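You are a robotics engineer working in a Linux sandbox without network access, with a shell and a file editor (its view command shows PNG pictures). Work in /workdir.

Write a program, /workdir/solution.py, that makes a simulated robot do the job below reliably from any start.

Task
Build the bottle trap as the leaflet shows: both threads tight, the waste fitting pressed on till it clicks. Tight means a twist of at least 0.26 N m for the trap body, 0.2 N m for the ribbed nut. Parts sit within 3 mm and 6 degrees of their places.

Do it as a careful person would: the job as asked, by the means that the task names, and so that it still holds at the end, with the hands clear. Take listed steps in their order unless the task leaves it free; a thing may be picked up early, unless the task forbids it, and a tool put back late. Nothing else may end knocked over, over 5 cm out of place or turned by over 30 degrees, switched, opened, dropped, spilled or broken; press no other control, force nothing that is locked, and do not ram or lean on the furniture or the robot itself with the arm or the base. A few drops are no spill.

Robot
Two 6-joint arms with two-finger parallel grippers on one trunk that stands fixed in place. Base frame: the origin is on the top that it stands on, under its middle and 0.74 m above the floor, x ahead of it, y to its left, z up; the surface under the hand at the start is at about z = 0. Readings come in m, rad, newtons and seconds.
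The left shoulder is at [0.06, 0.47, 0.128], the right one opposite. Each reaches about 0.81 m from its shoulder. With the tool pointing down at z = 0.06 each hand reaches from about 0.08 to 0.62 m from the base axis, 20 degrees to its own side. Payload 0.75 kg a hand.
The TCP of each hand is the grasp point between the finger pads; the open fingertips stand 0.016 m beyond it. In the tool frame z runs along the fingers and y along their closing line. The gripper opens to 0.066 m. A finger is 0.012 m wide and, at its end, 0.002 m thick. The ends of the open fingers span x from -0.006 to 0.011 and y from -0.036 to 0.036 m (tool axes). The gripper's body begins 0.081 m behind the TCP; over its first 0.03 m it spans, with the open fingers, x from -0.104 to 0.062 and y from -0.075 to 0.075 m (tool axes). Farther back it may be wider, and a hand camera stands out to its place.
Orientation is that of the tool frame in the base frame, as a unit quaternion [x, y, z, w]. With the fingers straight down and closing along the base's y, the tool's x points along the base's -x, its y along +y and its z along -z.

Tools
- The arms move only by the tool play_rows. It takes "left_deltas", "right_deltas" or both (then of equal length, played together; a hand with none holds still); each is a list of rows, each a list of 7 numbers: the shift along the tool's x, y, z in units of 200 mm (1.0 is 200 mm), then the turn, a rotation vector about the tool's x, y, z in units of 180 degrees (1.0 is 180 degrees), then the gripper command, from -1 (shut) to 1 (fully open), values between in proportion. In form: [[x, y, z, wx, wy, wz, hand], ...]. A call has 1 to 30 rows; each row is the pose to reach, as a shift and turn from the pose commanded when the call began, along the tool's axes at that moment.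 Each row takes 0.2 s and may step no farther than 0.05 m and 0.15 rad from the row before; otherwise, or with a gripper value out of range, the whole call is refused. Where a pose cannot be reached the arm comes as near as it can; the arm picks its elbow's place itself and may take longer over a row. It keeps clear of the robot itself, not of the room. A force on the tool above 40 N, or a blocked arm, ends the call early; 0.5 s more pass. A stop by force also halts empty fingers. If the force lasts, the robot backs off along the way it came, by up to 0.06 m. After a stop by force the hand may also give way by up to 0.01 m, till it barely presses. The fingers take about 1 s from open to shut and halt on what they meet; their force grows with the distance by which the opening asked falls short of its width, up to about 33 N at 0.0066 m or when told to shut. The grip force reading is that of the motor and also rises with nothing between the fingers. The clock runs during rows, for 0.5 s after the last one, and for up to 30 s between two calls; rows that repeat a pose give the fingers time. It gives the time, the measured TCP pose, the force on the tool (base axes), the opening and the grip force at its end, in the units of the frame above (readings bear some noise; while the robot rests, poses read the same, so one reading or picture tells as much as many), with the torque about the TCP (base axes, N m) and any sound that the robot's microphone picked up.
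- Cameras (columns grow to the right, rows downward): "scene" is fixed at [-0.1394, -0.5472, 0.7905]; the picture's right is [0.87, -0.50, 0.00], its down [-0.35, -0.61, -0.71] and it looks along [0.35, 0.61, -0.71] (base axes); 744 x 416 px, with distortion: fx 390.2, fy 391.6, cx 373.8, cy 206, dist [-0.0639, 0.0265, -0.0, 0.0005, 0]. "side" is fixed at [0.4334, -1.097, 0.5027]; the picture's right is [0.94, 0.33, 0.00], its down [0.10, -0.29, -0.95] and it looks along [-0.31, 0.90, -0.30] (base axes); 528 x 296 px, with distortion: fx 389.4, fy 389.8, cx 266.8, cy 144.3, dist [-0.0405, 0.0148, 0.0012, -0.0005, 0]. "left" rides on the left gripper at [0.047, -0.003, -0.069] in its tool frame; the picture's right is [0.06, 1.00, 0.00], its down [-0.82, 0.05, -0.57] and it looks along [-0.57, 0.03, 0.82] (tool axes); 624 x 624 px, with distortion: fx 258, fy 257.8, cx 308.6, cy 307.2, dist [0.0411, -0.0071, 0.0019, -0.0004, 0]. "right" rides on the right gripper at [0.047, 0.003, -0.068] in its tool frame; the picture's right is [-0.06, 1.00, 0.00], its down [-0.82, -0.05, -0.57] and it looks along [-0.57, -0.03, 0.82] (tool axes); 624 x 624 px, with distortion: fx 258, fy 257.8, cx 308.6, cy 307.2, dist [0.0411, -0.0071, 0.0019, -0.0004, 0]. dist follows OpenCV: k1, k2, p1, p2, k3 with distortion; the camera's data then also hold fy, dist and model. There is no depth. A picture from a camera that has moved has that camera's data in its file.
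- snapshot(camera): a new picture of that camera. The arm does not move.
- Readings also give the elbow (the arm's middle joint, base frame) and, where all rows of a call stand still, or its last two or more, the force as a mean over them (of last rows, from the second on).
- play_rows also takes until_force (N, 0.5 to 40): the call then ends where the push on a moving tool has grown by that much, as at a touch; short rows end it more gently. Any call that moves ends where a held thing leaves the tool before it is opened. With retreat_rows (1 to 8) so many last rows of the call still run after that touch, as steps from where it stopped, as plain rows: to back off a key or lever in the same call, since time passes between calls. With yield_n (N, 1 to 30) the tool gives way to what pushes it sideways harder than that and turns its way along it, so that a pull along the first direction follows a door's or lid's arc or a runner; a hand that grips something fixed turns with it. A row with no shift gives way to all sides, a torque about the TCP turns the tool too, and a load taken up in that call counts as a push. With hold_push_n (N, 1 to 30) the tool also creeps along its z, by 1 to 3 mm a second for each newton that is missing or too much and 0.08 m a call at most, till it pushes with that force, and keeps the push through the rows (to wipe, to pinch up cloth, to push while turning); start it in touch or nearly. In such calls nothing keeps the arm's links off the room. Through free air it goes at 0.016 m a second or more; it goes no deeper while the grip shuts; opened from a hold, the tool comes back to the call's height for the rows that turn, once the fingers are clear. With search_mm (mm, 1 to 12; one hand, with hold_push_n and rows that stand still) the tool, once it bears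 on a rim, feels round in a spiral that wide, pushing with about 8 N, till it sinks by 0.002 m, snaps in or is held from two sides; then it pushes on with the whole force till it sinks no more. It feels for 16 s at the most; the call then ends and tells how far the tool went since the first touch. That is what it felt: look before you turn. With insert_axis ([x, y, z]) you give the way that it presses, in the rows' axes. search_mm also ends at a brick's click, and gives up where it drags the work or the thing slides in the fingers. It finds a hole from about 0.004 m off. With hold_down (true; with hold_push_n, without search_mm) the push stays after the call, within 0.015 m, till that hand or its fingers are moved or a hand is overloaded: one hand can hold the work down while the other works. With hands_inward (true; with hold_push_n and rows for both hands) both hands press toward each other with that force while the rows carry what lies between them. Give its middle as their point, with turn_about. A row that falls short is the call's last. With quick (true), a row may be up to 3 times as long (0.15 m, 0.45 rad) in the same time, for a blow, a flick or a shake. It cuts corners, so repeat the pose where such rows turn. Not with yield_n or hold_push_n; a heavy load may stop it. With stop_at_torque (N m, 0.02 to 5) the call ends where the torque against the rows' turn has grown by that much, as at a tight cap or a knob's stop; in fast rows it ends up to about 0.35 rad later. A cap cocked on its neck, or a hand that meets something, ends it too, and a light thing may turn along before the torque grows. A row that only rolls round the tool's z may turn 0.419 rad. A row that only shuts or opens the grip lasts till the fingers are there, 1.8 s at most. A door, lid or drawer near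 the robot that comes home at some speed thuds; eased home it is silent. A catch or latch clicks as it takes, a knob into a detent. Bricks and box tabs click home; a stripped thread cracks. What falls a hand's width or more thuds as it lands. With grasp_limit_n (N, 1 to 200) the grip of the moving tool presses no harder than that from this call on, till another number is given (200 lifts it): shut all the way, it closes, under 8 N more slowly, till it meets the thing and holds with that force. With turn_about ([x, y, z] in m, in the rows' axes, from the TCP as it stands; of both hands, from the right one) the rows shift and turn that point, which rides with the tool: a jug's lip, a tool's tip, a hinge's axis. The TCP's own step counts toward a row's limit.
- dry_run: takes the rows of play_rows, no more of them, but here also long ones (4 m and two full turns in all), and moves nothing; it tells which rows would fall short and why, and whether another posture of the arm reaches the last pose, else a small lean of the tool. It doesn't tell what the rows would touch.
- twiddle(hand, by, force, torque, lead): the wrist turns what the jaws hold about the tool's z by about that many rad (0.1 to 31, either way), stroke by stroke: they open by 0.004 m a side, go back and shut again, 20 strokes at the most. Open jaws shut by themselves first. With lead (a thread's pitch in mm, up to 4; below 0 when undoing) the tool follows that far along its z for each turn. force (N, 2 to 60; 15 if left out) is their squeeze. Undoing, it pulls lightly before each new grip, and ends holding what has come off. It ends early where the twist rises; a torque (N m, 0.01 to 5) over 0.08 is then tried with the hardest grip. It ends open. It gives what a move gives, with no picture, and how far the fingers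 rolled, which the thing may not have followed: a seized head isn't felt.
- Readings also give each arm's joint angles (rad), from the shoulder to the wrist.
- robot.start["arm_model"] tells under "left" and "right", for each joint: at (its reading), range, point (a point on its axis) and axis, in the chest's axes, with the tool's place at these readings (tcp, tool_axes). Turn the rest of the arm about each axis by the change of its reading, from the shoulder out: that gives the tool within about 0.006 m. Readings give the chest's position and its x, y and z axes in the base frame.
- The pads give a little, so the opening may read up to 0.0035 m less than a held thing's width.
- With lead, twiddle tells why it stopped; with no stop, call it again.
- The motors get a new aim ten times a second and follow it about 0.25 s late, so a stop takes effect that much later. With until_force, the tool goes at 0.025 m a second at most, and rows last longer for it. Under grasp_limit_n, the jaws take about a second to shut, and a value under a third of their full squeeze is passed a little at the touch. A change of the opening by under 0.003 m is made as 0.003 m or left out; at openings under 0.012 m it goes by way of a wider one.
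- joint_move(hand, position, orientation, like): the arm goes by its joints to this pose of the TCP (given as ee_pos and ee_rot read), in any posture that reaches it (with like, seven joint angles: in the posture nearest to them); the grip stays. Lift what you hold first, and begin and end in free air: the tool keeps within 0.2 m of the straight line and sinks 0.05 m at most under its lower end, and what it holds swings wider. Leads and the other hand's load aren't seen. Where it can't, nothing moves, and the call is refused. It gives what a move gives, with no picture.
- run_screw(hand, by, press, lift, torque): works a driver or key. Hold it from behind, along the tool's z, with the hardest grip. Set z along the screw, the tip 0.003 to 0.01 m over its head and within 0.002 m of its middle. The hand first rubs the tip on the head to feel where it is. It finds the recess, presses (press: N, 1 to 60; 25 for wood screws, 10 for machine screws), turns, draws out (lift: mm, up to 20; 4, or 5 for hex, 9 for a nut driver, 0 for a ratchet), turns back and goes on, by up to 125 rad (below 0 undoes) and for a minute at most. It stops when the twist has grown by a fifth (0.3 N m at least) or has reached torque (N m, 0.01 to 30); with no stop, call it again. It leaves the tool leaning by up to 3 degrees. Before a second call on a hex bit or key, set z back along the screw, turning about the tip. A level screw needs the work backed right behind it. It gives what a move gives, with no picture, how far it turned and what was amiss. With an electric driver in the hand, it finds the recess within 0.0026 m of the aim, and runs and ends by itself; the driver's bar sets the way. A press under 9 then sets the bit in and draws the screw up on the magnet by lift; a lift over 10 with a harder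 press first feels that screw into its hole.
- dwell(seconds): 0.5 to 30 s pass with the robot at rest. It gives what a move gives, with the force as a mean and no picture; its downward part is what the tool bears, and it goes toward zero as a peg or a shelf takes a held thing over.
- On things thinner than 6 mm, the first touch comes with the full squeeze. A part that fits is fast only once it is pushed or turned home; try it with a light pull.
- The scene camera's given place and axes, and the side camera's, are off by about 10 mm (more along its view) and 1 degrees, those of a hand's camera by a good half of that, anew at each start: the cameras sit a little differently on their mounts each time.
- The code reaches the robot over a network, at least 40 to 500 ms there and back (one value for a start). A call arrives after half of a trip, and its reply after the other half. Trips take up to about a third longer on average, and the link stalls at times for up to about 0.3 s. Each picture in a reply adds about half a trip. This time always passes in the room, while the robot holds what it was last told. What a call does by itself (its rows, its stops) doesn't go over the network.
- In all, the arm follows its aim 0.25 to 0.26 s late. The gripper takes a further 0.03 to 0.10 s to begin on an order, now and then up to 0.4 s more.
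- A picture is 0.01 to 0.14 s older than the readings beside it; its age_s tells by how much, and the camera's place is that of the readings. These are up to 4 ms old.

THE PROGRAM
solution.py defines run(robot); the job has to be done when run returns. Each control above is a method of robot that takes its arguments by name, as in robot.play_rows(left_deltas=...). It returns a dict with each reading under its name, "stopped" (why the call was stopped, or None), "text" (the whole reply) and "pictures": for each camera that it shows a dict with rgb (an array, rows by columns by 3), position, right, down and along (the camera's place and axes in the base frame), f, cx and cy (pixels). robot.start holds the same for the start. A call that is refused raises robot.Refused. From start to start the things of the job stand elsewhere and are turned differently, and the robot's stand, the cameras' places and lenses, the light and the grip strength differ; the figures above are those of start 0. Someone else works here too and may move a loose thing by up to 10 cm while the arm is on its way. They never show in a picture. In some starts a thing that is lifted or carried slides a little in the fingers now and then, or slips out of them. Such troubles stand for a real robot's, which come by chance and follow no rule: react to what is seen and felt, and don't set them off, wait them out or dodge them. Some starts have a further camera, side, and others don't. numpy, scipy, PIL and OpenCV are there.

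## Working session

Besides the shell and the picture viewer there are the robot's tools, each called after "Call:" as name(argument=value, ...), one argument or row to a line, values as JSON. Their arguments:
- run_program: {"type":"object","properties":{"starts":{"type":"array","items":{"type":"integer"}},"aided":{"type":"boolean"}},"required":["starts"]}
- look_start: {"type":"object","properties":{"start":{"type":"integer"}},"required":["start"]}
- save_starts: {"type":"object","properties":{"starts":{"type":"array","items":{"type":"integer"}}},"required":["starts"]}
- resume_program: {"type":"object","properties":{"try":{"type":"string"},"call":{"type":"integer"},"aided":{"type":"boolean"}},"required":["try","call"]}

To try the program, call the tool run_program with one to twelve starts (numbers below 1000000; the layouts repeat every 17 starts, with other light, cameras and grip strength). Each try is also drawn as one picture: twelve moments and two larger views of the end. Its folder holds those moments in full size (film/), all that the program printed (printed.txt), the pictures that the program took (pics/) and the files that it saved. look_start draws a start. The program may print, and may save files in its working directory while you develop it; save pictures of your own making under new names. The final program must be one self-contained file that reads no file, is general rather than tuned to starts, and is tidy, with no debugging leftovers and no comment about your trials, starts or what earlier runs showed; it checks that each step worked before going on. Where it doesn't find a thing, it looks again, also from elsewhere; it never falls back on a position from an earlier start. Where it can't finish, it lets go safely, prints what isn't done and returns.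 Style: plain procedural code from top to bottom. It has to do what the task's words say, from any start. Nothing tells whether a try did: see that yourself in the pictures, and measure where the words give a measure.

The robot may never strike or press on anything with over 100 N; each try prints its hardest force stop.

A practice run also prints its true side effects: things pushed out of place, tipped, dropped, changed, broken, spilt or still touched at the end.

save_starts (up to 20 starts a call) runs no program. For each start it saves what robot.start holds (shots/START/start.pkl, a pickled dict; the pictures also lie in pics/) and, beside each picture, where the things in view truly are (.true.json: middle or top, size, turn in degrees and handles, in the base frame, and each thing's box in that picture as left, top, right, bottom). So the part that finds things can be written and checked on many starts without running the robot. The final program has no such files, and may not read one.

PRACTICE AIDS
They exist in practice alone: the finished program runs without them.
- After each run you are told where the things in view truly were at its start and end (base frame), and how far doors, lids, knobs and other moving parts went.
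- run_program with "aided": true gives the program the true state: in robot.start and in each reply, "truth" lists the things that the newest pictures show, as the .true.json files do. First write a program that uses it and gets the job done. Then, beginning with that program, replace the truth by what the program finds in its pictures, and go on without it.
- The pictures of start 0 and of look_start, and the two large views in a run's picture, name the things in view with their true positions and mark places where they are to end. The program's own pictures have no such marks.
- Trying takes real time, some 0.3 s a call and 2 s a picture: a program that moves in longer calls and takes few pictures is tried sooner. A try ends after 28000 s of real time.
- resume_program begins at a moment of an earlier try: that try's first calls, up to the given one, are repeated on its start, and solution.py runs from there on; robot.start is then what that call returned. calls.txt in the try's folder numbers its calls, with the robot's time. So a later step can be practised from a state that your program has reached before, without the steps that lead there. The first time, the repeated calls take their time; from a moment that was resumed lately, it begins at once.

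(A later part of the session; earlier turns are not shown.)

```bash
cd /workdir; ls; ls dev; wc -l dev/*.py; cat runs/053_start86/log.txt | tail -80
```

```text
__pycache__
dev
pics
runs
shots
solution.py
start0
arm.py
base.py
cal.py
cal1.py
cal_0.pkl
cal_12.pkl
cal_13.pkl
cal_19.pkl
cal_3.pkl
cal_5.pkl
cal_6.pkl
closeups.pkl
dbg.py
e0.py
e1.py
e2.py
e3.py
e4.py
e5.py
e6.py
e7.py
e8.py
eye.py
f1.py
f2.py
f3.py
f4.py
f5.py
f6.py
find.py
job.py
kin0.py
kin1.py
known_12.pkl
lib0.py
lib1.py
mean_12_left.npy
mean_12_right.npy
mean_1_left.npy
mean_1_right.npy
mk.sh
mont.py
off.py
old
p1.py
p2.py
parts.py
plot.py
r1.py
r2.py
r3.py
r4.py
r5.py
raw.pkl
room.py
sec.pkl
sfm.py
show.py
sub.py
t1.py
t2.py
t3.py
t4.py
t5.py
t6.py
   295 dev/arm.py
    26 dev/base.py
    84 dev/cal.py
    45 dev/cal1.py
    74 dev/dbg.py
     1 dev/e0.py
     3 dev/e1.py
    42 dev/e2.py
     3 dev/e3.py
    11 dev/e4.py
    16 dev/e5.py
    23 dev/e6.py
    18 dev/e7.py
     9 dev/e8.py
   153 dev/eye.py
    33 dev/f1.py
    27 dev/f2.py
    10 dev/f3.py
    55 dev/f4.py
    57 dev/f5.py
    28 dev/f6.py
   268 dev/find.py
   611 dev/job.py
    32 dev/kin0.py
    48 dev/kin1.py
    21 dev/lib0.py
   112 dev/lib1.py
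    18 dev/mont.py
    24 dev/off.py
    23 dev/p1.py
    13 dev/p2.py
   104 dev/parts.py
    12 dev/plot.py
    19 dev/r1.py
    37 dev/r2.py
    11 dev/r3.py
    14 dev/r4.py
    40 dev/r5.py
   391 dev/room.py
   101 dev/sfm.py
    11 dev/show.py
    12 dev/sub.py
     8 dev/t1.py
    21 dev/t2.py
     6 dev/t3.py
    25 dev/t4.py
    14 dev/t5.py
    15 dev/t6.py
  3024 total
   held washer [  1.3 -18.   20. ] tilt [-0. -0.] moved [-2.5 -0.1  0.6] w 0.0014 0.0
Trouble: the washer is not in the fingers
      at <lambda> > drop_in > bring > grasp > need call 410
   held washer [  1.9 -17.9  18.5] tilt [-0. -0.] moved [-1.8  0.  -1. ] w 0.0014 0.0
  sought washer [  67.1 -209.4   11.8] 1.0 0.83 6
   TRUTH washer [0.071, -0.209, 0.015] yaw -75.0 tilt 0 [0.012, 0.018] 
   grip right washer yaw -28 z [-0.  0. -1.] pitch 0 cost 6.1 None
   side [164.4   0.1   0.1] moved [-0.2 -1.6  0.2] tilt [ 0.3 -0.1] 0.64 room 15.0
   side miss [-0.   0.  -1.4]
#461 718s steady left p [165.1  -1.4  85.1] z [ 12.4 -55.9] q5 0.04 F [0.3, 1.2, -0.1] T [-0.29, -0.04, 0.0] w 0.0522 g 30.0
   grip right washer yaw -28 z [-0.  0. -1.] pitch 0 cost 6.1 None
   sight washer [  67.6 -209.    11.3] moved [ 0.5  0.4 -0.5] tilt [0. 0.] 0.78
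   sight washer [  67.8 -209.    10.8] moved [ 0.2  0.1 -0.4] tilt [0. 0.] 0.77
#474 735s shut right p [  53.9 -196.5   29.5] z [0.1 0. ] q5 0.55 F [0.0, 0.3, 9.4] T [-0.42, 0.0, -0.02] w 0.0014 g 30.8
   held washer [  1.4 -18.   18.2] tilt [-0.1 -0. ] moved [-2.9 -0.1 -1.1] w 0.0014 0.0
Trouble: the washer is not in the fingers
      at <lambda> > drop_in > bring > grasp > need call 477
   held washer [  3.6 -17.9  19.9] tilt [-0.2  0. ] moved [-0.6  0.   0.7] w 0.0014 0.0
  sought washer [  66.8 -205.3   11.8] 0.91 0.85 6
   TRUTH washer [0.071, -0.203, 0.015] yaw -65.0 tilt 25 [0.003, 0.026] 
   grip right washer yaw -74 z [ 0.107 -0.405 -0.908] pitch 0 cost 2.7 None
   side [164.4  -0.9  -0. ] moved [-0.2 -2.5  0.1] tilt [ 0.2 -0.1] 0.64 room 15.0
   side miss [-1.3 -0.1 -1.8]
#528 825s steady left p [165.1  -2.9  83.8] z [ 12.7 -55.9] q5 0.04 F [-0.5, 1.0, -0.2] T [-0.32, -0.06, -0.04] w 0.0518 g 29.6
   grip right washer yaw -74 z [ 0.107 -0.405 -0.908] pitch 0 cost 2.7 None
   sight washer [  67.3 -204.6   10.5] moved [ 0.4  0.7 -1.2] tilt [-5.5 22.3] 0.79
   sight washer [  67.6 -204.7   10. ] moved [ 0.3 -0.1 -0.5] tilt [-6.  21.9] 0.81
#542 844s shut right p [  73.1 -211.9   34.4] z [  6.1 -23.1] q5 1.39 F [0.4, 1.6, 1.0] T [-0.3, 0.11, -0.08] w 0.0014 g 29.8
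   held washer [ 4.  18.  19.3] tilt [ 0.4 -0. ] moved [0.8 0.1 0.7] w 0.0014 0.0
Trouble: the washer is not in the fingers
      at <lambda> > drop_in > bring > grasp > need call 545
   held washer [ 4.  18.  19.3] tilt [ 0.5 -0.1] moved [0.9 0.1 0.7] w 0.0014 0.0
  sought washer [  76.8 -217.6   10.6] 0.93 0.87 6
   TRUTH washer [0.081, -0.219, 0.014] yaw 127.0 tilt 158 [0.002, 0.026] 
   grip right washer yaw 27 z [-0.081  0.358 -0.93 ] pitch 0 cost 3.8 None
   side [164.9  -1.8  -0.8] moved [ 0.4 -3.4 -0.6] tilt [-0.   0.1] 0.71 room 15.0
   side miss [ 0.2 -0.  -1.2]
#597 936s steady left p [165.2  -2.9  84.4] z [ 12.4 -55.9] q5 0.03 F [-0.1, 0.1, 0.2] T [-0.42, -0.11, -0.02] w 0.0522 g 29.9
   grip right washer yaw 27 z [-0.081  0.358 -0.93 ] pitch 0 cost 3.8 None
   sight washer [  77.4 -217.2   10. ] moved [ 0.6  0.4 -0.6] tilt [  4.9 -20.7] 0.77
   sight washer [  77.3 -217.3    9.7] moved [-0.1 -0.1 -0.3] tilt [  5.3 -21.4] 0.73
#610 953s shut right p [  93.7 -214.4   29.5] z [-5.  20.6] q5 -1.01 F [3.2, -2.1, 6.9] T [-0.26, 0.17, 0.11] w 0.0014 g 30.1
   held washer [ 4.9 17.9 20. ] tilt [ 0.9 -0. ] moved [1.2 0.  0.6] w 0.0014 0.0
Trouble: the washer is not in the fingers
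      at <lambda> > drop_in > bring > grasp > need call 613
   held washer [ 5.8 18.  18.2] tilt [ 0.9 -0. ] moved [ 2.2  0.1 -1.1] w 0.0014 0.0
  sought washer [  78.  -208.9    8.6] 0.98 0.85 6
   TRUTH washer [0.083, -0.208, 0.011] yaw 127.0 tilt 167 [0.002, 0.02] 
   grip right washer yaw 41 z [-0.186 -0.059 -0.981] pitch 0 cost 9.7 None
   side [165.2  -2.5  -0. ] moved [ 0.7 -4.1  0.2] tilt [ 0.2 -0.2] 0.63 room 15.0
   side miss [-0.5 -0.4 -0.9]
#665 1045s steady left p [166.   -3.7  84.6] z [ 12.4 -55.9] q5 0.03 F [0.5, 0.1, 0.5] T [-0.39, -0.1, -0.04] w 0.0522 g 30.1
   grip right washer yaw 41 z [-0.186 -0.059 -0.981] pitch 0 cost 9.7 None
   sight washer [  78.  -208.5    7.8] moved [-0.1  0.3 -0.8] tilt [10.6  3.2] 0.75
   sight washer [  78.1 -208.     6.9] moved [ 0.1  0.6 -0.9] tilt [11.1  2.8] 0.69
#681 1068s shut right p [  67.3 -213.2   29.6] z [-10.2  -3.4] q5 -0.95 F [1.4, 0.5, 0.5] T [0.19, -0.13, 0.02] w 0.0022 g 30.1
   held washer [  4.4 -17.9  19.6] tilt [1.1 0.1] moved [ 1.  -0.   0.6] w 0.0014 0.0
Trouble: the washer is not in the fingers
      at <lambda> > drop_in > bring > grasp > need call 684
   held washer [  3.5 -17.9  19.6] tilt [ 1.  -0.1] moved [ 0.1 -0.   0.7] w 0.0014 0.0
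   doubt nut 0.22
   doubt fitting 0.24
  sought washer [  76.  -207.6    8.6] 0.98 0.84 6
   TRUTH washer [0.081, -0.207, 0.011] yaw 132.0 tilt 167 [0.002, 0.02] 
   grip right washer yaw -73 z [-0.178 -0.079 -0.981] pitch 0 cost 9.5 None
   side [165.6  -3.2   0.1] moved [ 1.  -4.8  0.2] tilt [ 0.1 -0.2] 0.64 room 15.0
   side miss [-1.6  0.1 -1.2]
#736 1160s steady left p [165.9  -4.8  83.4] z [ 12.5 -55.9] q5 0.03 F [-0.5, 0.4, 0.1] T [-0.37, -0.07, 0.01] w 0.0522 g 30.4
   grip right washer yaw -73 z [-0.178 -0.079 -0.981] pitch 0 cost 9.5 None
   sight washer [  76.1 -207.3    6.9] moved [ 0.1  0.4 -1.7] tilt [11.4  3.3] 0.8
   doubt nut 0.21
   doubt fitting 0.24
   sight washer [  76.4 -207.2    6.5] moved [ 0.3  0.1 -0.4] tilt [11.4  3.1] 0.81
#751 1180s shut right p [  79.3 -187.4   24.2] z [-10.1  -4.6] q5 1.01 F [0.8, 3.1, -0.6] T [-0.29, 0.02, 0.1] w 0.0018 g 29.8
   held washer [  4.8 -18.   18.4] tilt [-0.8  0. ] moved [ 1.2 -0.1 -1.1] w 0.0014 0.0
Trouble: the washer is not in the fingers
      at <lambda> > drop_in > bring > grasp > need call 754
   held washer [  3.8 -17.8  20.1] tilt [-0.8  0.1] moved [0.2 0.1 0.7] w 0.0014 0.0
Not done: the washer
cpu 29
```

```bash
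cd /workdir; cat dev/job.py
```

```text
# ---------------------------------------------------------------- taking and carrying

PAD, TIP = np.array([0.003, 0.0, 0.008]), np.array([0.0035, 0.0, 0.0135])

# How a part is taken along its axis: the height over its base of the TCP (of TIP for a rubber ring), and the width that the fingers meet.
GRIPS = {'cup': (0.036, 0.056), 'ring': (0.003, 0.003), 'body': (0.081, 0.0386), 'tube': (0.095, 0.0322),
         'washer': (0.0052, 0.003), 'nut': (0.026, 0.049), 'fitting': (0.044, 0.056), 'strainer': (0.027, 0.013)}
# The pads' height over its base where it is taken aslant.
WAISTS = {'cup': 0.026, 'body': 0.0745, 'tube': 0.1, 'nut': 0.016, 'fitting': 0.044, 'strainer': 0.024}


def grips(name, slanted):
    """Ways to take a part: the tool's axes, the point of the tool that goes to a station on the part's axis, that station, the width.

    A rubber ring is taken by its wall, so that it stays round, or by its faces if it stands on edge.
    """
    piece = name if name != 'stack' else 'body' if 'body' in S['stack'] else 'cup'
    axes, level, (height, width) = axes_along(S['things'][name][:3, 2]), S['stack'].get(piece, 0.0), GRIPS[piece]
    pitches, ways = np.radians([*range(-170, -10, 10), *range(20, 180, 10)] if slanted else []), []
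    for yaw in np.radians(np.arange(0, 360, 10)):
        if name in HUE:
            ways += [(axes @ down(yaw, pitch), TIP + [0, side * (GIRTH[name] - 0.0016), 0], height, width)
                     for pitch in [0, *pitches[np.abs(pitches) < 0.9]] for side in (-1, 1)]
            ways += [(axes @ down(yaw, 0, np.pi / 2), TIP + UP * (GIRTH[name] - 0.0025), HEIGHT[name] / 2, HEIGHT[name])] * slanted
        else:
            ways.append((axes @ down(yaw), np.zeros(3), level + height, width))
            ways += [(R, PAD, level + WAISTS[piece], width) for R in (axes @ down(yaw, pitch) for pitch in pitches) if abs(R[2, 1]) < 0.36]
    return [way for way in ways if way[0][2, 2] < -0.62]


def footing(name, T):
    """The frame, in the tool's, by which a part held at T is set down: as upright as the hand allows, or else on its side."""
    if T[2, 2] < (-0.55 if name in HUE else -0.97):
        return T
    across, outside, hand = np.cross(T[:3, 2], -UP), carry(T, shell(name)), hand_points(WIDE)
    rights_itself = 0.6 * np.arctan2(2 * GIRTH.get(name, GIRTH['cup']), HEIGHT[name])
    for tilt in [*np.arange(0, rights_itself, 0.05), np.pi / 2]:
        R = turn(tilt * across / np.linalg.norm(across)) @ T[:3, :3]
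        low = (outside @ R[:, 2]).min()
        if R[2, 2] < -0.15 and (hand @ R[:, 2]).min() > low + 0.004:
            break
    middle = carry(T, UP * HEIGHT[name] / 2 * (tilt > 1))
    return frame(middle + R[:, 2] * (low - middle @ R[:, 2]), R)


def gape(name, width):
    return width + 0.013 if name in HUE else WIDE


def approach(name, way, margin=None):
    """Where the TCP takes a part in this way; with a margin, where the fingertips are still that far from the part."""
    T, (R, point, station, _) = S['things'][name], way
    p = carry(T, UP * station) - R @ point
    if margin is None:
        return p
    return p - R[:, 2] * (max(((p - carry(T, shell(name))) @ R[:, 2]).max() + 0.016, 0) + margin)


def best_grip(hand, name, slanted=False, movable=()):
    """The way to take a part that leaves the hand most room, if any is in reach, and what is in the way even so."""
    T, options = S['things'][name], []
    for way in grips(name, slanted):
        R, width = way[0], way[3]
        place, along = frame(approach(name, way), R), R[:, 2] @ T[:3, 2] < -0.99
        points, spread = carry(place, hand_points(gape(name, width))), carry(place, hand_points(WIDE))
        above = [np.vstack([points[k::3], spread[k::3] - 0.045 * R[:, 2]]) + 0.04 * (k + 1) * UP for k in range(3)]
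        room = gaps(np.vstack([points, spread - 0.03 * R[:, 2], spread - 0.06 * R[:, 2], *above]))
        own, leaflet = room.pop(name), room.pop('leaflet')
        below = min(points[:, 2].min() - ground(T[:3, 3])[2], off_ridges(np.vstack([points, carry(place, hand_points(width))])))
        if below < -0.003 or any(gap < -0.008 for part, gap in room.items() if part not in movable):
            continue
        if own < 0.001 and not along and name not in HUE:
            continue
        held = np.linalg.inv(place) @ T
        cost = sum(min(max(0.02 - gap, 0) + 5 * max(0.004 - gap, 0), 0.02 if part in movable else 1) for part, gap in room.items())
        cost += 0.4 * max(0.02 - leaflet, 0) + 2 * max(0.005 - below, 0) + 10 * max(-below, 0)
        cost += 0.002 * abs(wrap(np.arctan2(-R[1, 0], -R[0, 0]) - bearing(hand, T[:3, 3])))
        cost += (0.012 + 0.02 * abs(R[2, 1])) * (not along) + 0.01 * max(R[2, 2] + 0.92, 0)
        cost += 0.07 * np.arccos(min(footing(name, held)[:3, 2] @ held[:3, 2], 1))
        cost += 0.01 * sum(part == name and np.abs(np.diag(R.T @ tried)).min() > 0.93 for part, tried in S['tried'])
        options.append((cost, place, way, min(room, key=room.get) if min(room.values()) < 0.002 else None))
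    options = (option for option in sorted(options, key=lambda option: option[0]) if reachable(hand, option[1][:3, 3], option[2][0]))
    for _, (cost, place, way, blocker) in zip(range(30), options):
        if route(hand, place[:3, 3], way[0], 0.04, True) and route(hand, approach(name, way, 0.024), way[0], strict=True):
            R = way[0]; print('   grip', hand, name, 'yaw', round(np.degrees(wrap(np.arctan2(-R[1, 0], -R[0, 0]) - bearing(hand, T[:3, 3])))), 'z', R[:, 2], 'pitch', round(np.degrees(np.arccos(min(-R[:, 2] @ T[:3, 2], 1)))), 'cost', mm(cost), blocker)  #D
            return way, blocker
    return None, None


def grasp(hand, name, way):
    """Take a part in this way and lift it."""
    need(way, f'the {hand} hand cannot get at the {name}')
    R, point, station, width = way
    S['tried'].append((name, R))
    fingers(hand, WIDE)
    travel(hand, approach(name, way, 0.024), R)
    view = look(hand)
    sight(name, view)
    need(not missing([view], name), f'something beside the {name} has been moved')
    line(hand, approach(name, way, 0.008), R)
    sight(name, look(hand), 0.003)
    fingers(hand, gape(name, width))
    line(hand, approach(name, way), R, 0.004)
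    settle(hand, point, carry(S['things'][name], UP * station))
    T = np.linalg.inv(frame(*pose(hand))) @ S['things'][name]
    centred = carry(T, UP * station) * [1, 0, 1] + point * [0, 1, 0]
    T = frame(centred, turn(T[1, 2] * np.cross([0, 1, 0], T[:3, 2])) @ T[:3, :3]) @ frame(-UP * station)
    shut(hand)
    rep(hand, 'shut')  #D
    need(-0.0075 < opening(hand) - width < 0.004, f'the fingers did not meet the {name}')
    S['held'][hand] = name, T
    del S['things'][name]
    rise(hand, 0.03)
    need(inspect(hand, look(hand)) or opening(hand) > 0.0015, f'the {name} is not in the fingers')
    S['tried'] = []


def tool_for(hand, target, yaw=0.0):
    """The tool's pose that stands the held part on the target."""
    T = footing(*S['held'][hand])
    R = down(bearing(hand, target[:3, 3]) + yaw)
    axis = R @ T[:3, 2]
    R = turn(np.cross(axis, target[:3, 2]) / np.sinc(np.arccos(min(axis @ target[:3, 2], 1)) / np.pi)) @ R
    return target[:3, 3] - R @ T[:3, 3], R


def free_place(hand, wish):
    """A bare spot near the wish, and the hand's yaw, for standing the held part with room all round.

    The spot lies well to the hand's own side if the wish does, and else where both hands reach it.
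    The stack's outlet is to point away from the hand that steadies it.
    """
    name, T = S['held'][hand]
    points, spots, options = burden(hand, WIDE), [], []
    for spot in lattice(np.arange(0.065, 0.29, 0.02), np.arange(-0.3, 0.31, 0.02), [0.0]).reshape(-1, 3):
        spot = ground(spot)
        low, high = clearance(spot[None] + UP * 0.02), clearance(spot[None] + UP * 0.13)
        room = min(low - (0.085 if name == 'tube' else 0.045), high - 0.075, 0.025)
        region = SIDE[hand] * (spot[1] - S['bench'][1]) > 0.08 if SIDE[hand] * wish[1] > 0.05 else abs(spot[1]) < (0.03 if name in ('cup', 'stack') else 0.07)
        if region and room > -0.03 and off_ridges(spot[None] + UP * 0.005) > 0.038:
            spots.append((room, 0.06 * np.linalg.norm(spot - wish), spot))
    for room, remote, spot in sorted(spots, key=lambda entry: entry[1] - entry[0])[:60]:
        for yaw in np.radians(np.arange(-160, 161, 20)):
            p, R = tool_for(hand, frame(spot), yaw)
            outlet, cost = R @ T[:3, 0], remote + 0.003 * abs(yaw)
            if name == 'stack' and 'body' in S['stack']:
                cost = remote + 0.03 * abs(wrap(np.arctan2(outlet[1], outlet[0]) - bearing(S['holder'], spot)))
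            there = carry(frame(p, R), points)
            options.append((cost - min(clearance(there), room) + 3 * max(0.003 - off_ridges(there), 0), spot, yaw))
    options = (option for option in sorted(options, key=lambda option: option[0]) if reachable(hand, *tool_for(hand, frame(option[1]), option[2])))
    for _, (cost, spot, yaw) in zip(range(40), options):
        if route(hand, *tool_for(hand, frame(spot), yaw), 0.05, True):
            print('   place', name, mm(spot), round(np.degrees(yaw)), 'cost', mm(cost))  #D
            return spot, yaw
    raise RuntimeError(f'there is no room to set the {name} down')


def let_go(hand):
    """Open the fingers, no wider than the place of the part allows."""
    name, _ = S['held'].pop(hand)
    fingers(hand, opening(hand) + 0.012 if name in ('ring', 'washer', 'strainer') else WIDE)


def set_down(hand, wish):
    """Stand the held part on a free spot near the wish and lift the hand off it."""
    spot, yaw = free_place(hand, wish)
    travel(hand, *tool_for(hand, frame(spot + UP * 0.015), yaw))
    inspect(hand, look(hand))
    name, T = S['held'][hand]
    line(hand, *tool_for(hand, frame(spot + UP * 0.003), yaw), 0.003)
    sink(hand, placed(hand, footing(name, T)[:3, 3])[0][2] - spot[2] + 0.001)
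    T = frame(*pose(hand)) @ T
    S['things'][name] = T if T[2, 2] < 0.5 else upright(frame(np.r_[T[:2, 3], spot[2]], T[:3, :3]))
    if name in ('cup', 'stack'):
        S['bench'] = spot
    let_go(hand)
    rise(hand, max(spot[2] + HEIGHT[name] + 0.03 - pose(hand)[0][2], 0.03))


def shift(name, wish, clearings=2):
    """Take a part however it lies, after moving aside others that are in the way, and stand it near the wish."""
    withdraw()
    first, movable = nearest_hand(S['things'][name][:3, 3] + [0, np.sign(wish[1]) * 0.08, 0]), GRIPS if clearings else ()
    for count, hand in enumerate((first, other(first)) * 2):
        park(other(hand))
        way, blocker = best_grip(hand, name, True, movable)
        if blocker in movable:
            shift(blocker, BENCH + [0.1, SIDE[hand] * 0.2, 0], 0)
            return shift(name, wish, clearings - 1)
        if way and (blocker != 'stack' or count > 1):
            break
    grasp(hand, name, way)
    set_down(hand, wish)


def make_ready(hand, name):
    """See to it that a part stands where this hand can take it from above, out of the other's way."""
    for _ in range(3):
        if S['steady'] is None:
            park(other(hand))
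        way, blocker = best_grip(hand, name)
        aside = SIDE[hand] * (S['things'][name][1, 3] - S['bench'][1]) > 0.07 or 'tube' not in S['stack']
        if way and aside and not blocker:
            return
        shift(name, BENCH + [0.06, SIDE[hand] * (0.2 if 'tube' in S['stack'] else 0.1), 0])


def recover(name):
    """Find what has gone, and bring the stack back where it has been moved or has fallen; if it fell apart, begin anew."""
    sought = set()
    while set(S['lost']) - sought:
        part = min(set(S['lost']) - sought, key=lambda part: part != 'stack')
        sought.add(part)
        seek(part)
    threaded = S['stack'].get('body', 1) < THREADED
    if S['stack'] and not threaded and ('stack' in S['lost'] or on_stack(0)[2, 2] < 0.9):
        for part in S['stack']:
            lose(part, S['bench'])
        S['things'].pop('stack', None)
        S['lost'].pop('stack', None)
        S.update(stack={}, step=1)
        raise RuntimeError('the stack has fallen apart')
    for part in ('stack', name):
        need(part not in S['lost'], f'the {part} is nowhere to be seen')
    if S['stack'] and not S['steady'] and 'nut' not in S['stack'] and (threaded or 'body' not in S['stack']):
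        if on_stack(0)[2, 2] < 0.997 or np.linalg.norm(on_stack(0)[:3, 3] - S['bench']) > 0.03:
            shift('stack', BENCH)


# ---------------------------------------------------------------- holding the stack still

def lookout(hand, p):
    """The pose, drawn in toward the shoulder, from which the hand swings level to face this place."""
    R = down(bearing(hand, p))
    return np.r_[SHOULDER[hand][:2] - 0.15 * R[:2, 0], 0.27], R


def steady(hand, T, height, tilt):
    """Take the stack, which has the pose T, from the side and this high above its base."""
    def room(R):
        points = carry(frame(carry(T, UP * height), R), hand_points(WIDE))
        return min(clearance(points, 'stack'), clearance(points - 0.06 * R[:, 2], 'stack'), 0.015)

    p = carry(T, UP * height)
    R = max((down(bearing(hand, p) + yaw, np.pi / 2 - tilt) for yaw in (0, 0.15, -0.15, 0.3, -0.3, 0.45, -0.45)), key=room)
    fingers(hand, WIDE)
    travel(hand, *lookout(hand, p))
    S['steady'] = hand
    swing(hand, posture(hand, p - 0.13 * R[:, 2] + UP * 0.05, R))
    line(hand, p - 0.055 * R[:, 2], R, 0.015)
    view = look(hand)
    P, share = locate('stack', [T], view, (0.006, 0.006, 0.003), (0.002, 0.002, 0.002, 0.01, 0.01, 0.1), around('stack', view))
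    print('   side', mm(P[:3, 3]), 'moved', mm(P[:3, 3] - T[:3, 3]), 'tilt', np.degrees(P[:2, 2]).round(1), round(share, 2), 'room', mm(room(R)))  #D
    if share < SEEN and 'stack' in S['things']:
        lose('stack', T[:3, 3])
    need(share >= SEEN, 'the stack is not where it was')
    p = carry(P, UP * height)
    line(hand, p, R, 0.008)
    for _ in range(5):
        at, J = placed(hand)
        miss = (p - at) @ R[:, 1]
        if abs(miss) < 0.0006:
            break
        nudge(hand, np.eye(6)[3] * miss / (J[:, 3] @ R[:, 1]))
    press(hand, 0)
    print('   side miss', mm((p - placed(hand)[0]) @ R))  #D
    shut(hand)
    rep(hand, 'steady')  #D
    need(0.048 < opening(hand) < 0.06, 'the fingers did not meet the stack')


def withdraw():
    """Take the steadying hand off the stack."""
    hand = S['steady']
    if hand:
        fingers(hand, WIDE)
        p, R = pose(hand)
        spare = np.linalg.norm((p - SHOULDER[hand])[:2]) - 0.35
        if spare > 0.08:
            line(hand, p - 0.05 * R[:, 2], R, 0.01)
        if spare > 0.02:
            line(hand, p - spare * R[:, 2] + UP * 0.05, R)
        swing(hand, posture(hand, *lookout(hand, p)))
        S['steady'] = None
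        if 'stack' in S['things']:
            S['things']['stack'] = upright(S['things']['stack'])
        park(hand)


# ---------------------------------------------------------------- putting parts on

STROKE = 2.85
LEAD = 0.003 / (2 * np.pi)
THREADED = 0.0435
TIGHT = 0.58
DIP = 0.003


def offer(hand):
    """Look at the held part and at the stack together, and bring the part over the stack; gives the hand's yaw."""
    above, yaw = HEIGHT['stack'] + 0.014, SIDE[hand] * np.pi / 2 * ('body' in S['stack'])
    p, R = tool_for(hand, on_stack(above), yaw)
    travel(hand, p - R[:, 0] * 0.045, R)
    view = look(hand)
    need(inspect(hand, view), f'the {S["held"][hand][0]} is not in the fingers')
    sight('stack', view)
    line(hand, *tool_for(hand, on_stack(above - 0.002), yaw))
    return yaw


def line_up(hand, target, yaw):
    """Bring the held part to where it sinks onto the target by the shoulder alone."""
    line(hand, *tool_for(hand, frame(UP * 0.004) @ target, yaw), 0.004)
    settle(hand, S['held'][hand][1][:3, 3], target[:3, 3], 0.003, 0.0004)


def over(hand, level):
    """How high the held part's base is over this level of the stack."""
    return placed(hand, S['held'][hand][1][:3, 3])[0][2] - on_stack(level)[2, 3]


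def hook_on(hand):
    """Hang the held rubber ring's far side over the rim, draw it back until its near side is outside too, and lower it."""
    yaw = offer(hand)
    name, T = S['held'][hand]
    entry, middle = LEVELS[name][0], T[:3, 3]
    rim, away = on_stack(entry)[:3, 3], pose(hand)[1] @ (middle * [0, 1, 0]) / abs(middle[1])
    line_up(hand, frame(rim + 0.0018 * away + UP * 0.002, turn(DIP / GIRTH[name] * np.cross(UP, away))), yaw)
    note(hand, rim, away, 'lined')  #D
    sink(hand, over(hand, entry - 0.0008))
    note(hand, rim, away, 'hung')  #D
    slide(hand, middle, rim - 0.0012 * away)
    note(hand, rim, away, 'drawn')  #D
    sink(hand, over(hand, entry - DIP - (T[2, 3] - 0.016)))
    note(hand, rim, away, 'lowered')  #D


def insert(hand):
    """Lower the held part onto the stack until it rests there."""
    name = S['held'][hand][0]
    entry, rest, _ = LEVELS[name]
    for count in range(4):
        yaw = offer(hand)
        line_up(hand, on_stack(entry), yaw)
        tell(name, 'cup', 'tube')  #D
        short = sink(hand, over(hand, max(rest, entry - 0.008)))
        print('   entered', mm(short), mm(over(hand, rest)))  #D
        if short < 0.003 and entry - rest > 0.008:
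            line(hand, *tool_for(hand, on_stack(rest), yaw), 0.004)
            sink(hand, over(hand, rest))
        print('   rests', mm(over(hand, rest))); rep(hand)  #D
        if over(hand, rest) < min(0.003, 0.55 * (entry - rest) + 0.0002 * count):
            return
        line(hand, *tool_for(hand, on_stack(HEIGHT['stack'] + 0.012), yaw), 0.004)
    raise RuntimeError(f'the {name} does not go on')


def bring(name):
    """Put a part on the stack, unless it is there already, and keep hold of it; gives the hand.

    The hand beside the trap's tray does the first parts, and then steadies the stack for the other.
    """
    early = name in ('ring', 'body', 'tube')
    hand = S['holder'] if early else other(S['holder'])
    recover(name)
    if name not in S['stack']:
        make_ready(hand, name)
    if not S['steady']:
        park(other(hand))
        if not early:
            park(hand)
            steady(S['holder'], on_stack(0), 0.085, 0.0)
            press(S['holder'], 3)
    if name not in S['stack']:
        grasp(hand, name, best_grip(hand, name)[0])
        (hook_on if name in HUE else insert)(hand)
        seated(name, frame(*pose(hand)) @ S['held'][hand][1], LEVELS[name][1])
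    return hand


def hover(hand, yaw=0.0):
    """Lift the hand off the stack and look down on it."""
    if hand in S['held']:
        let_go(hand)
    p = on_stack(HEIGHT['stack'] + 0.03)[:3, 3]
    if np.linalg.norm((p - pose(hand)[0])[:2]) < 0.04 and p[2] > pose(hand)[0][2] + 0.003:
        rise(hand, p[2] - pose(hand)[0][2])
    fingers(hand, WIDE)
    travel(hand, p, down(bearing(hand, p) + yaw))
    view = look(hand)
    sight('stack', view)
    return view


def confirm(hand, name, tolerance=0.0025):
    """Check by sight, from several sides if need be, that a part is home; one that isn't on the stack is lost.

    A rubber ring may stop short, since the next part drives it home.
    """
    entry, _, home = LEVELS[name]
    seen, (low, high) = False, (home - 0.007, entry - 0.003) if name in HUE else (home - tolerance, home + tolerance)
    for yaw in (0.0, 1.2, -1.2):
        P, share = gauge(name, hover(hand, yaw), 0.008)
        tell(name, 'cup')  #D
        seen |= share > SEEN
        if share > SEEN and low < P[2, 3] - on_stack(0)[2, 3] < high:
            return join(name, home)
    if name in HUE or not seen:
        join(name, None)
        lose(name, on_stack(0)[:3, 3])
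    raise RuntimeError(f'the {name} is not home')


def regrip(hand, name):
    """Take the load off a part on the stack, let go, roll back, and take it again on its axis."""
    if S['held'].pop(hand, None) is None and S['grip'][hand] > -1:
        hover(hand)
        line(hand, on_stack(S['stack'][name] + GRIPS[name][0])[:3, 3], pose(hand)[1], 0.005)
    press(hand, 0)
    ease(hand)
    fingers(hand, WIDE)
    roll(hand, -STROKE - joints(hand)[5])
    P, share = gauge(name, look(hand), 0.003, 0.008 if name == 'body' else 0.004)
    need(share > SEEN, f'the {name} is not on its thread')
    if name == 'body':
        S['things']['stack'][:2, 3] = P[:2, 3]
    seated(name, P, min(P[2, 3] - on_stack(0)[2, 3], LEVELS[name][1]))
    settle(hand, np.zeros(3), np.r_[P[:2, 3], on_stack(S['stack'][name] + GRIPS[name][0])[2, 3]])
    shut(hand)
    need(-0.006 < opening(hand) - GRIPS[name][1] < 0.004, f'the fingers did not meet the {name}')


def tighten(hand, name, new_stroke):
    """Turn the part in the fingers, in small steps near its seat, until the twist has risen to TIGHT or the fingers slip."""
    free, firm = (S['stack'][name] - LEVELS[name][2] - 0.001) / LEAD, 0.0
    while free > -15:
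        if joints(hand)[5] > STROKE - 0.05:
            new_stroke()
        step = min(max(free, 0.1), 1.0, STROKE - joints(hand)[5]) if twist(hand) < 0.2 else 0.04
        roll(hand, step)
        free -= step
        firm = firm + step if twist(hand) > 0.36 else 0.0
        print(f'{free:.2f}:{twist(hand):.2f}', end=' ')  #D
        if twist(hand) > TIGHT or firm > 0.35:
            print()  #D
            join(name, LEVELS[name][2])
            return press(hand, 0)
    raise RuntimeError(f'the {name} does not come tight')


# ---------------------------------------------------------------- the leaflet's steps

def place_cup():
    recover('cup')
    for _ in range(3):
        T = S['things']['cup']
        if T[2, 2] > 0.997 and (np.abs(T[:3, 3] - S['bench']) < [0.018, 0.03, 0.003]).all() and off_ridges(T[None, :3, 3]) > 0.035:
            S['things']['stack'] = S['things'].pop('cup')
            S['bench'] = T[:3, 3].copy()
            return join('cup', 0.0)
        shift('cup', BENCH)
    raise RuntimeError('the cup does not stand between the hands')


def drop_in(name):
    recover(name)
    if name not in HUE or name not in S['stack']:
        confirm(bring(name), name)


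def screw_on_body():
    """Run the body down against the table's grip on the cup, then lift both and tighten with the other hand on the cup."""
    hand = bring('body')
    if S['held'].pop(hand, None) is None:
        regrip(hand, 'body')
    for _ in range(5):
        if S['stack']['body'] > THREADED:
            press(hand, 17)
            angle = STROKE - joints(hand)[5]
            roll(hand, angle)
            rep(hand, 'rolled'); tell('body', 'cup')  #D
            S['things']['stack'][:3, :3] = turn(-UP * angle) @ S['things']['stack'][:3, :3]
            regrip(hand, 'body')
    need(S['stack']['body'] < THREADED, 'the body does not take the thread')
    S['held'][hand] = 'stack', np.linalg.inv(frame(*pose(hand))) @ S['things'].pop('stack')
    rise(hand, 0.07)
    press(hand, 0)
    steady(other(hand), frame(*pose(hand)) @ S['held'][hand][1], 0.017, 0.1)

    def new_stroke():
        fingers(other(hand), WIDE)
        roll(hand, -STROKE - joints(hand)[5])
        shut(other(hand))

    tighten(hand, 'body', new_stroke)
    tell('body', 'cup')  #D
    withdraw()
    outlet = S['held'][hand][1][:2, 0]
    S['held'][hand] = 'stack', frame(UP * (LEVELS['body'][2] + GRIPS['body'][0]), down(np.arctan2(outlet[1], outlet[0]) + np.pi))
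    need(inspect(hand, look(hand)), 'the stack is not in the fingers')
    set_down(hand, BENCH)
    confirm(hand, 'body', 0.002)


def screw_on_nut():
    hand = bring('nut')

    def new_stroke():
        regrip(hand, 'nut')
        press(hand, 4)

    new_stroke()
    tighten(hand, 'nut', new_stroke)
    fingers(hand, WIDE)
    confirm(hand, 'nut', 0.002)


def press_on_fitting():
    """Push on the fitting's flange with both fingertips until it clicks."""
    hand = bring('fitting')
    P, share = gauge('fitting', hover(hand), 0.004, 0.002)
    if share < SEEN:
        return confirm(hand, 'fitting')
    tips, flange, R = np.array([0.004, 0.0, 0.016]), carry(P, UP * (HEIGHT['fitting'] - 0.001)), pose(hand)[1]
    fingers(hand, 0.047)
    line(hand, flange + UP * 0.005 - R @ tips, R, 0.004)
    settle(hand, tips, flange, 0.004)
    sink(hand, 0.004)
    for force in range(5, 41, 4):
        if not S['snapped']:
            press(hand, force)
            rep(hand, f'push {force}')  #D
    press(hand, 0)
    need(S['snapped'], 'the fitting does not click')
    confirm(hand, 'fitting')


def stand_back():
    """Take the steadying hand away, see that the trap stands as it should, and clear the other hand too."""
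    withdraw()
    recover('stack')
    confirm(other(S['holder']), 'strainer')
    back_off()


def back_off():
    """Bring both hands, empty, to their parking places, setting down what they carry."""
    if any(name == 'stack' for name, _ in S['held'].values()):
        withdraw()
    for hand in sorted(set(HANDS) - {S['steady']}, key=lambda hand: abs(pose(hand)[0][1])):
        name = S['held'].get(hand, [None])[0]
        if name in S['stack']:
            let_go(hand)
        elif not name and S['grip'][hand] == -1:
            fingers(hand, WIDE if opening(hand) > 0.005 else 0.014)
        near = 'stack' in S['things'] and np.linalg.norm(pose(hand)[0][:2] - S['things']['stack'][:2, 3]) < 0.06
        lift = (HEIGHT['stack'] + 0.012 if near else 0.04) - carry(frame(*pose(hand)), burden(hand, WIDE))[:, 2].min()
        if lift > 0:
            rise(hand, lift)
        p, R = pose(hand)
        if gaps(carry(frame(p, R), burden(hand, WIDE)))['mast'] < 0:
            line(hand, p + 0.04 * np.r_[p[:2], 0] / np.linalg.norm(p[:2]), R)
        if hand in S['held']:
            if opening(hand) > 0.0015 or inspect(hand, look(hand)):
                set_down(hand, BENCH + [0.04, SIDE[hand] * 0.2, 0] if name != 'stack' else BENCH)
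            else:
                lose(S['held'].pop(hand)[0], pose(hand)[0])
        fingers(hand, WIDE)
        park(hand)
    withdraw()


def wake(robot):
    S.update(robot=robot, now=robot.start, aim={}, adrift=set(HANDS), grip=dict.fromkeys(HANDS, 1.0), snapped=False, seeks=0, step=0,
             cal={hand: np.zeros(15) for hand in HANDS}, things={}, lost={}, held={}, stack={}, steady=None, tried=[], bench=BENCH)
    learn_mounts(robot.start)


STEPS = [('finding the parts', survey), ('the cup', place_cup), ('the sealing ring', lambda: drop_in('ring')),
         ('the trap body', screw_on_body), ('the dip tube', lambda: drop_in('tube')), ('the washer', lambda: drop_in('washer')),
         ('the ribbed nut', screw_on_nut), ('the waste fitting', press_on_fitting), ('the strainer', lambda: drop_in('strainer')),
         ('the last check', stand_back)]


def attempt(action):
    """Do something; tells whether it went well."""
    try:
        action()
    except (RuntimeError, ValueError, LookupError, S['robot'].Refused) as trouble:
        print('Trouble:', trouble)
        S['adrift'] = set(HANDS)
        TROUBLE(trouble)  #D
        return False
    return True


def run(robot):
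    wake(robot)
    troubles = 0
    while S['step'] < len(STEPS):
        if attempt(STEPS[S['step']][1]):
            S['step'] += 1
            checkpoint(str(S['step'] - 1))  #D
            continue
        troubles += 1
        if not any(attempt(back_off) for _ in range(3)) or troubles > PATIENCE:
            print('Not done:', ', '.join(words for words, _ in STEPS[S['step']:]))
            return
    print('The bottle trap is built.')
```

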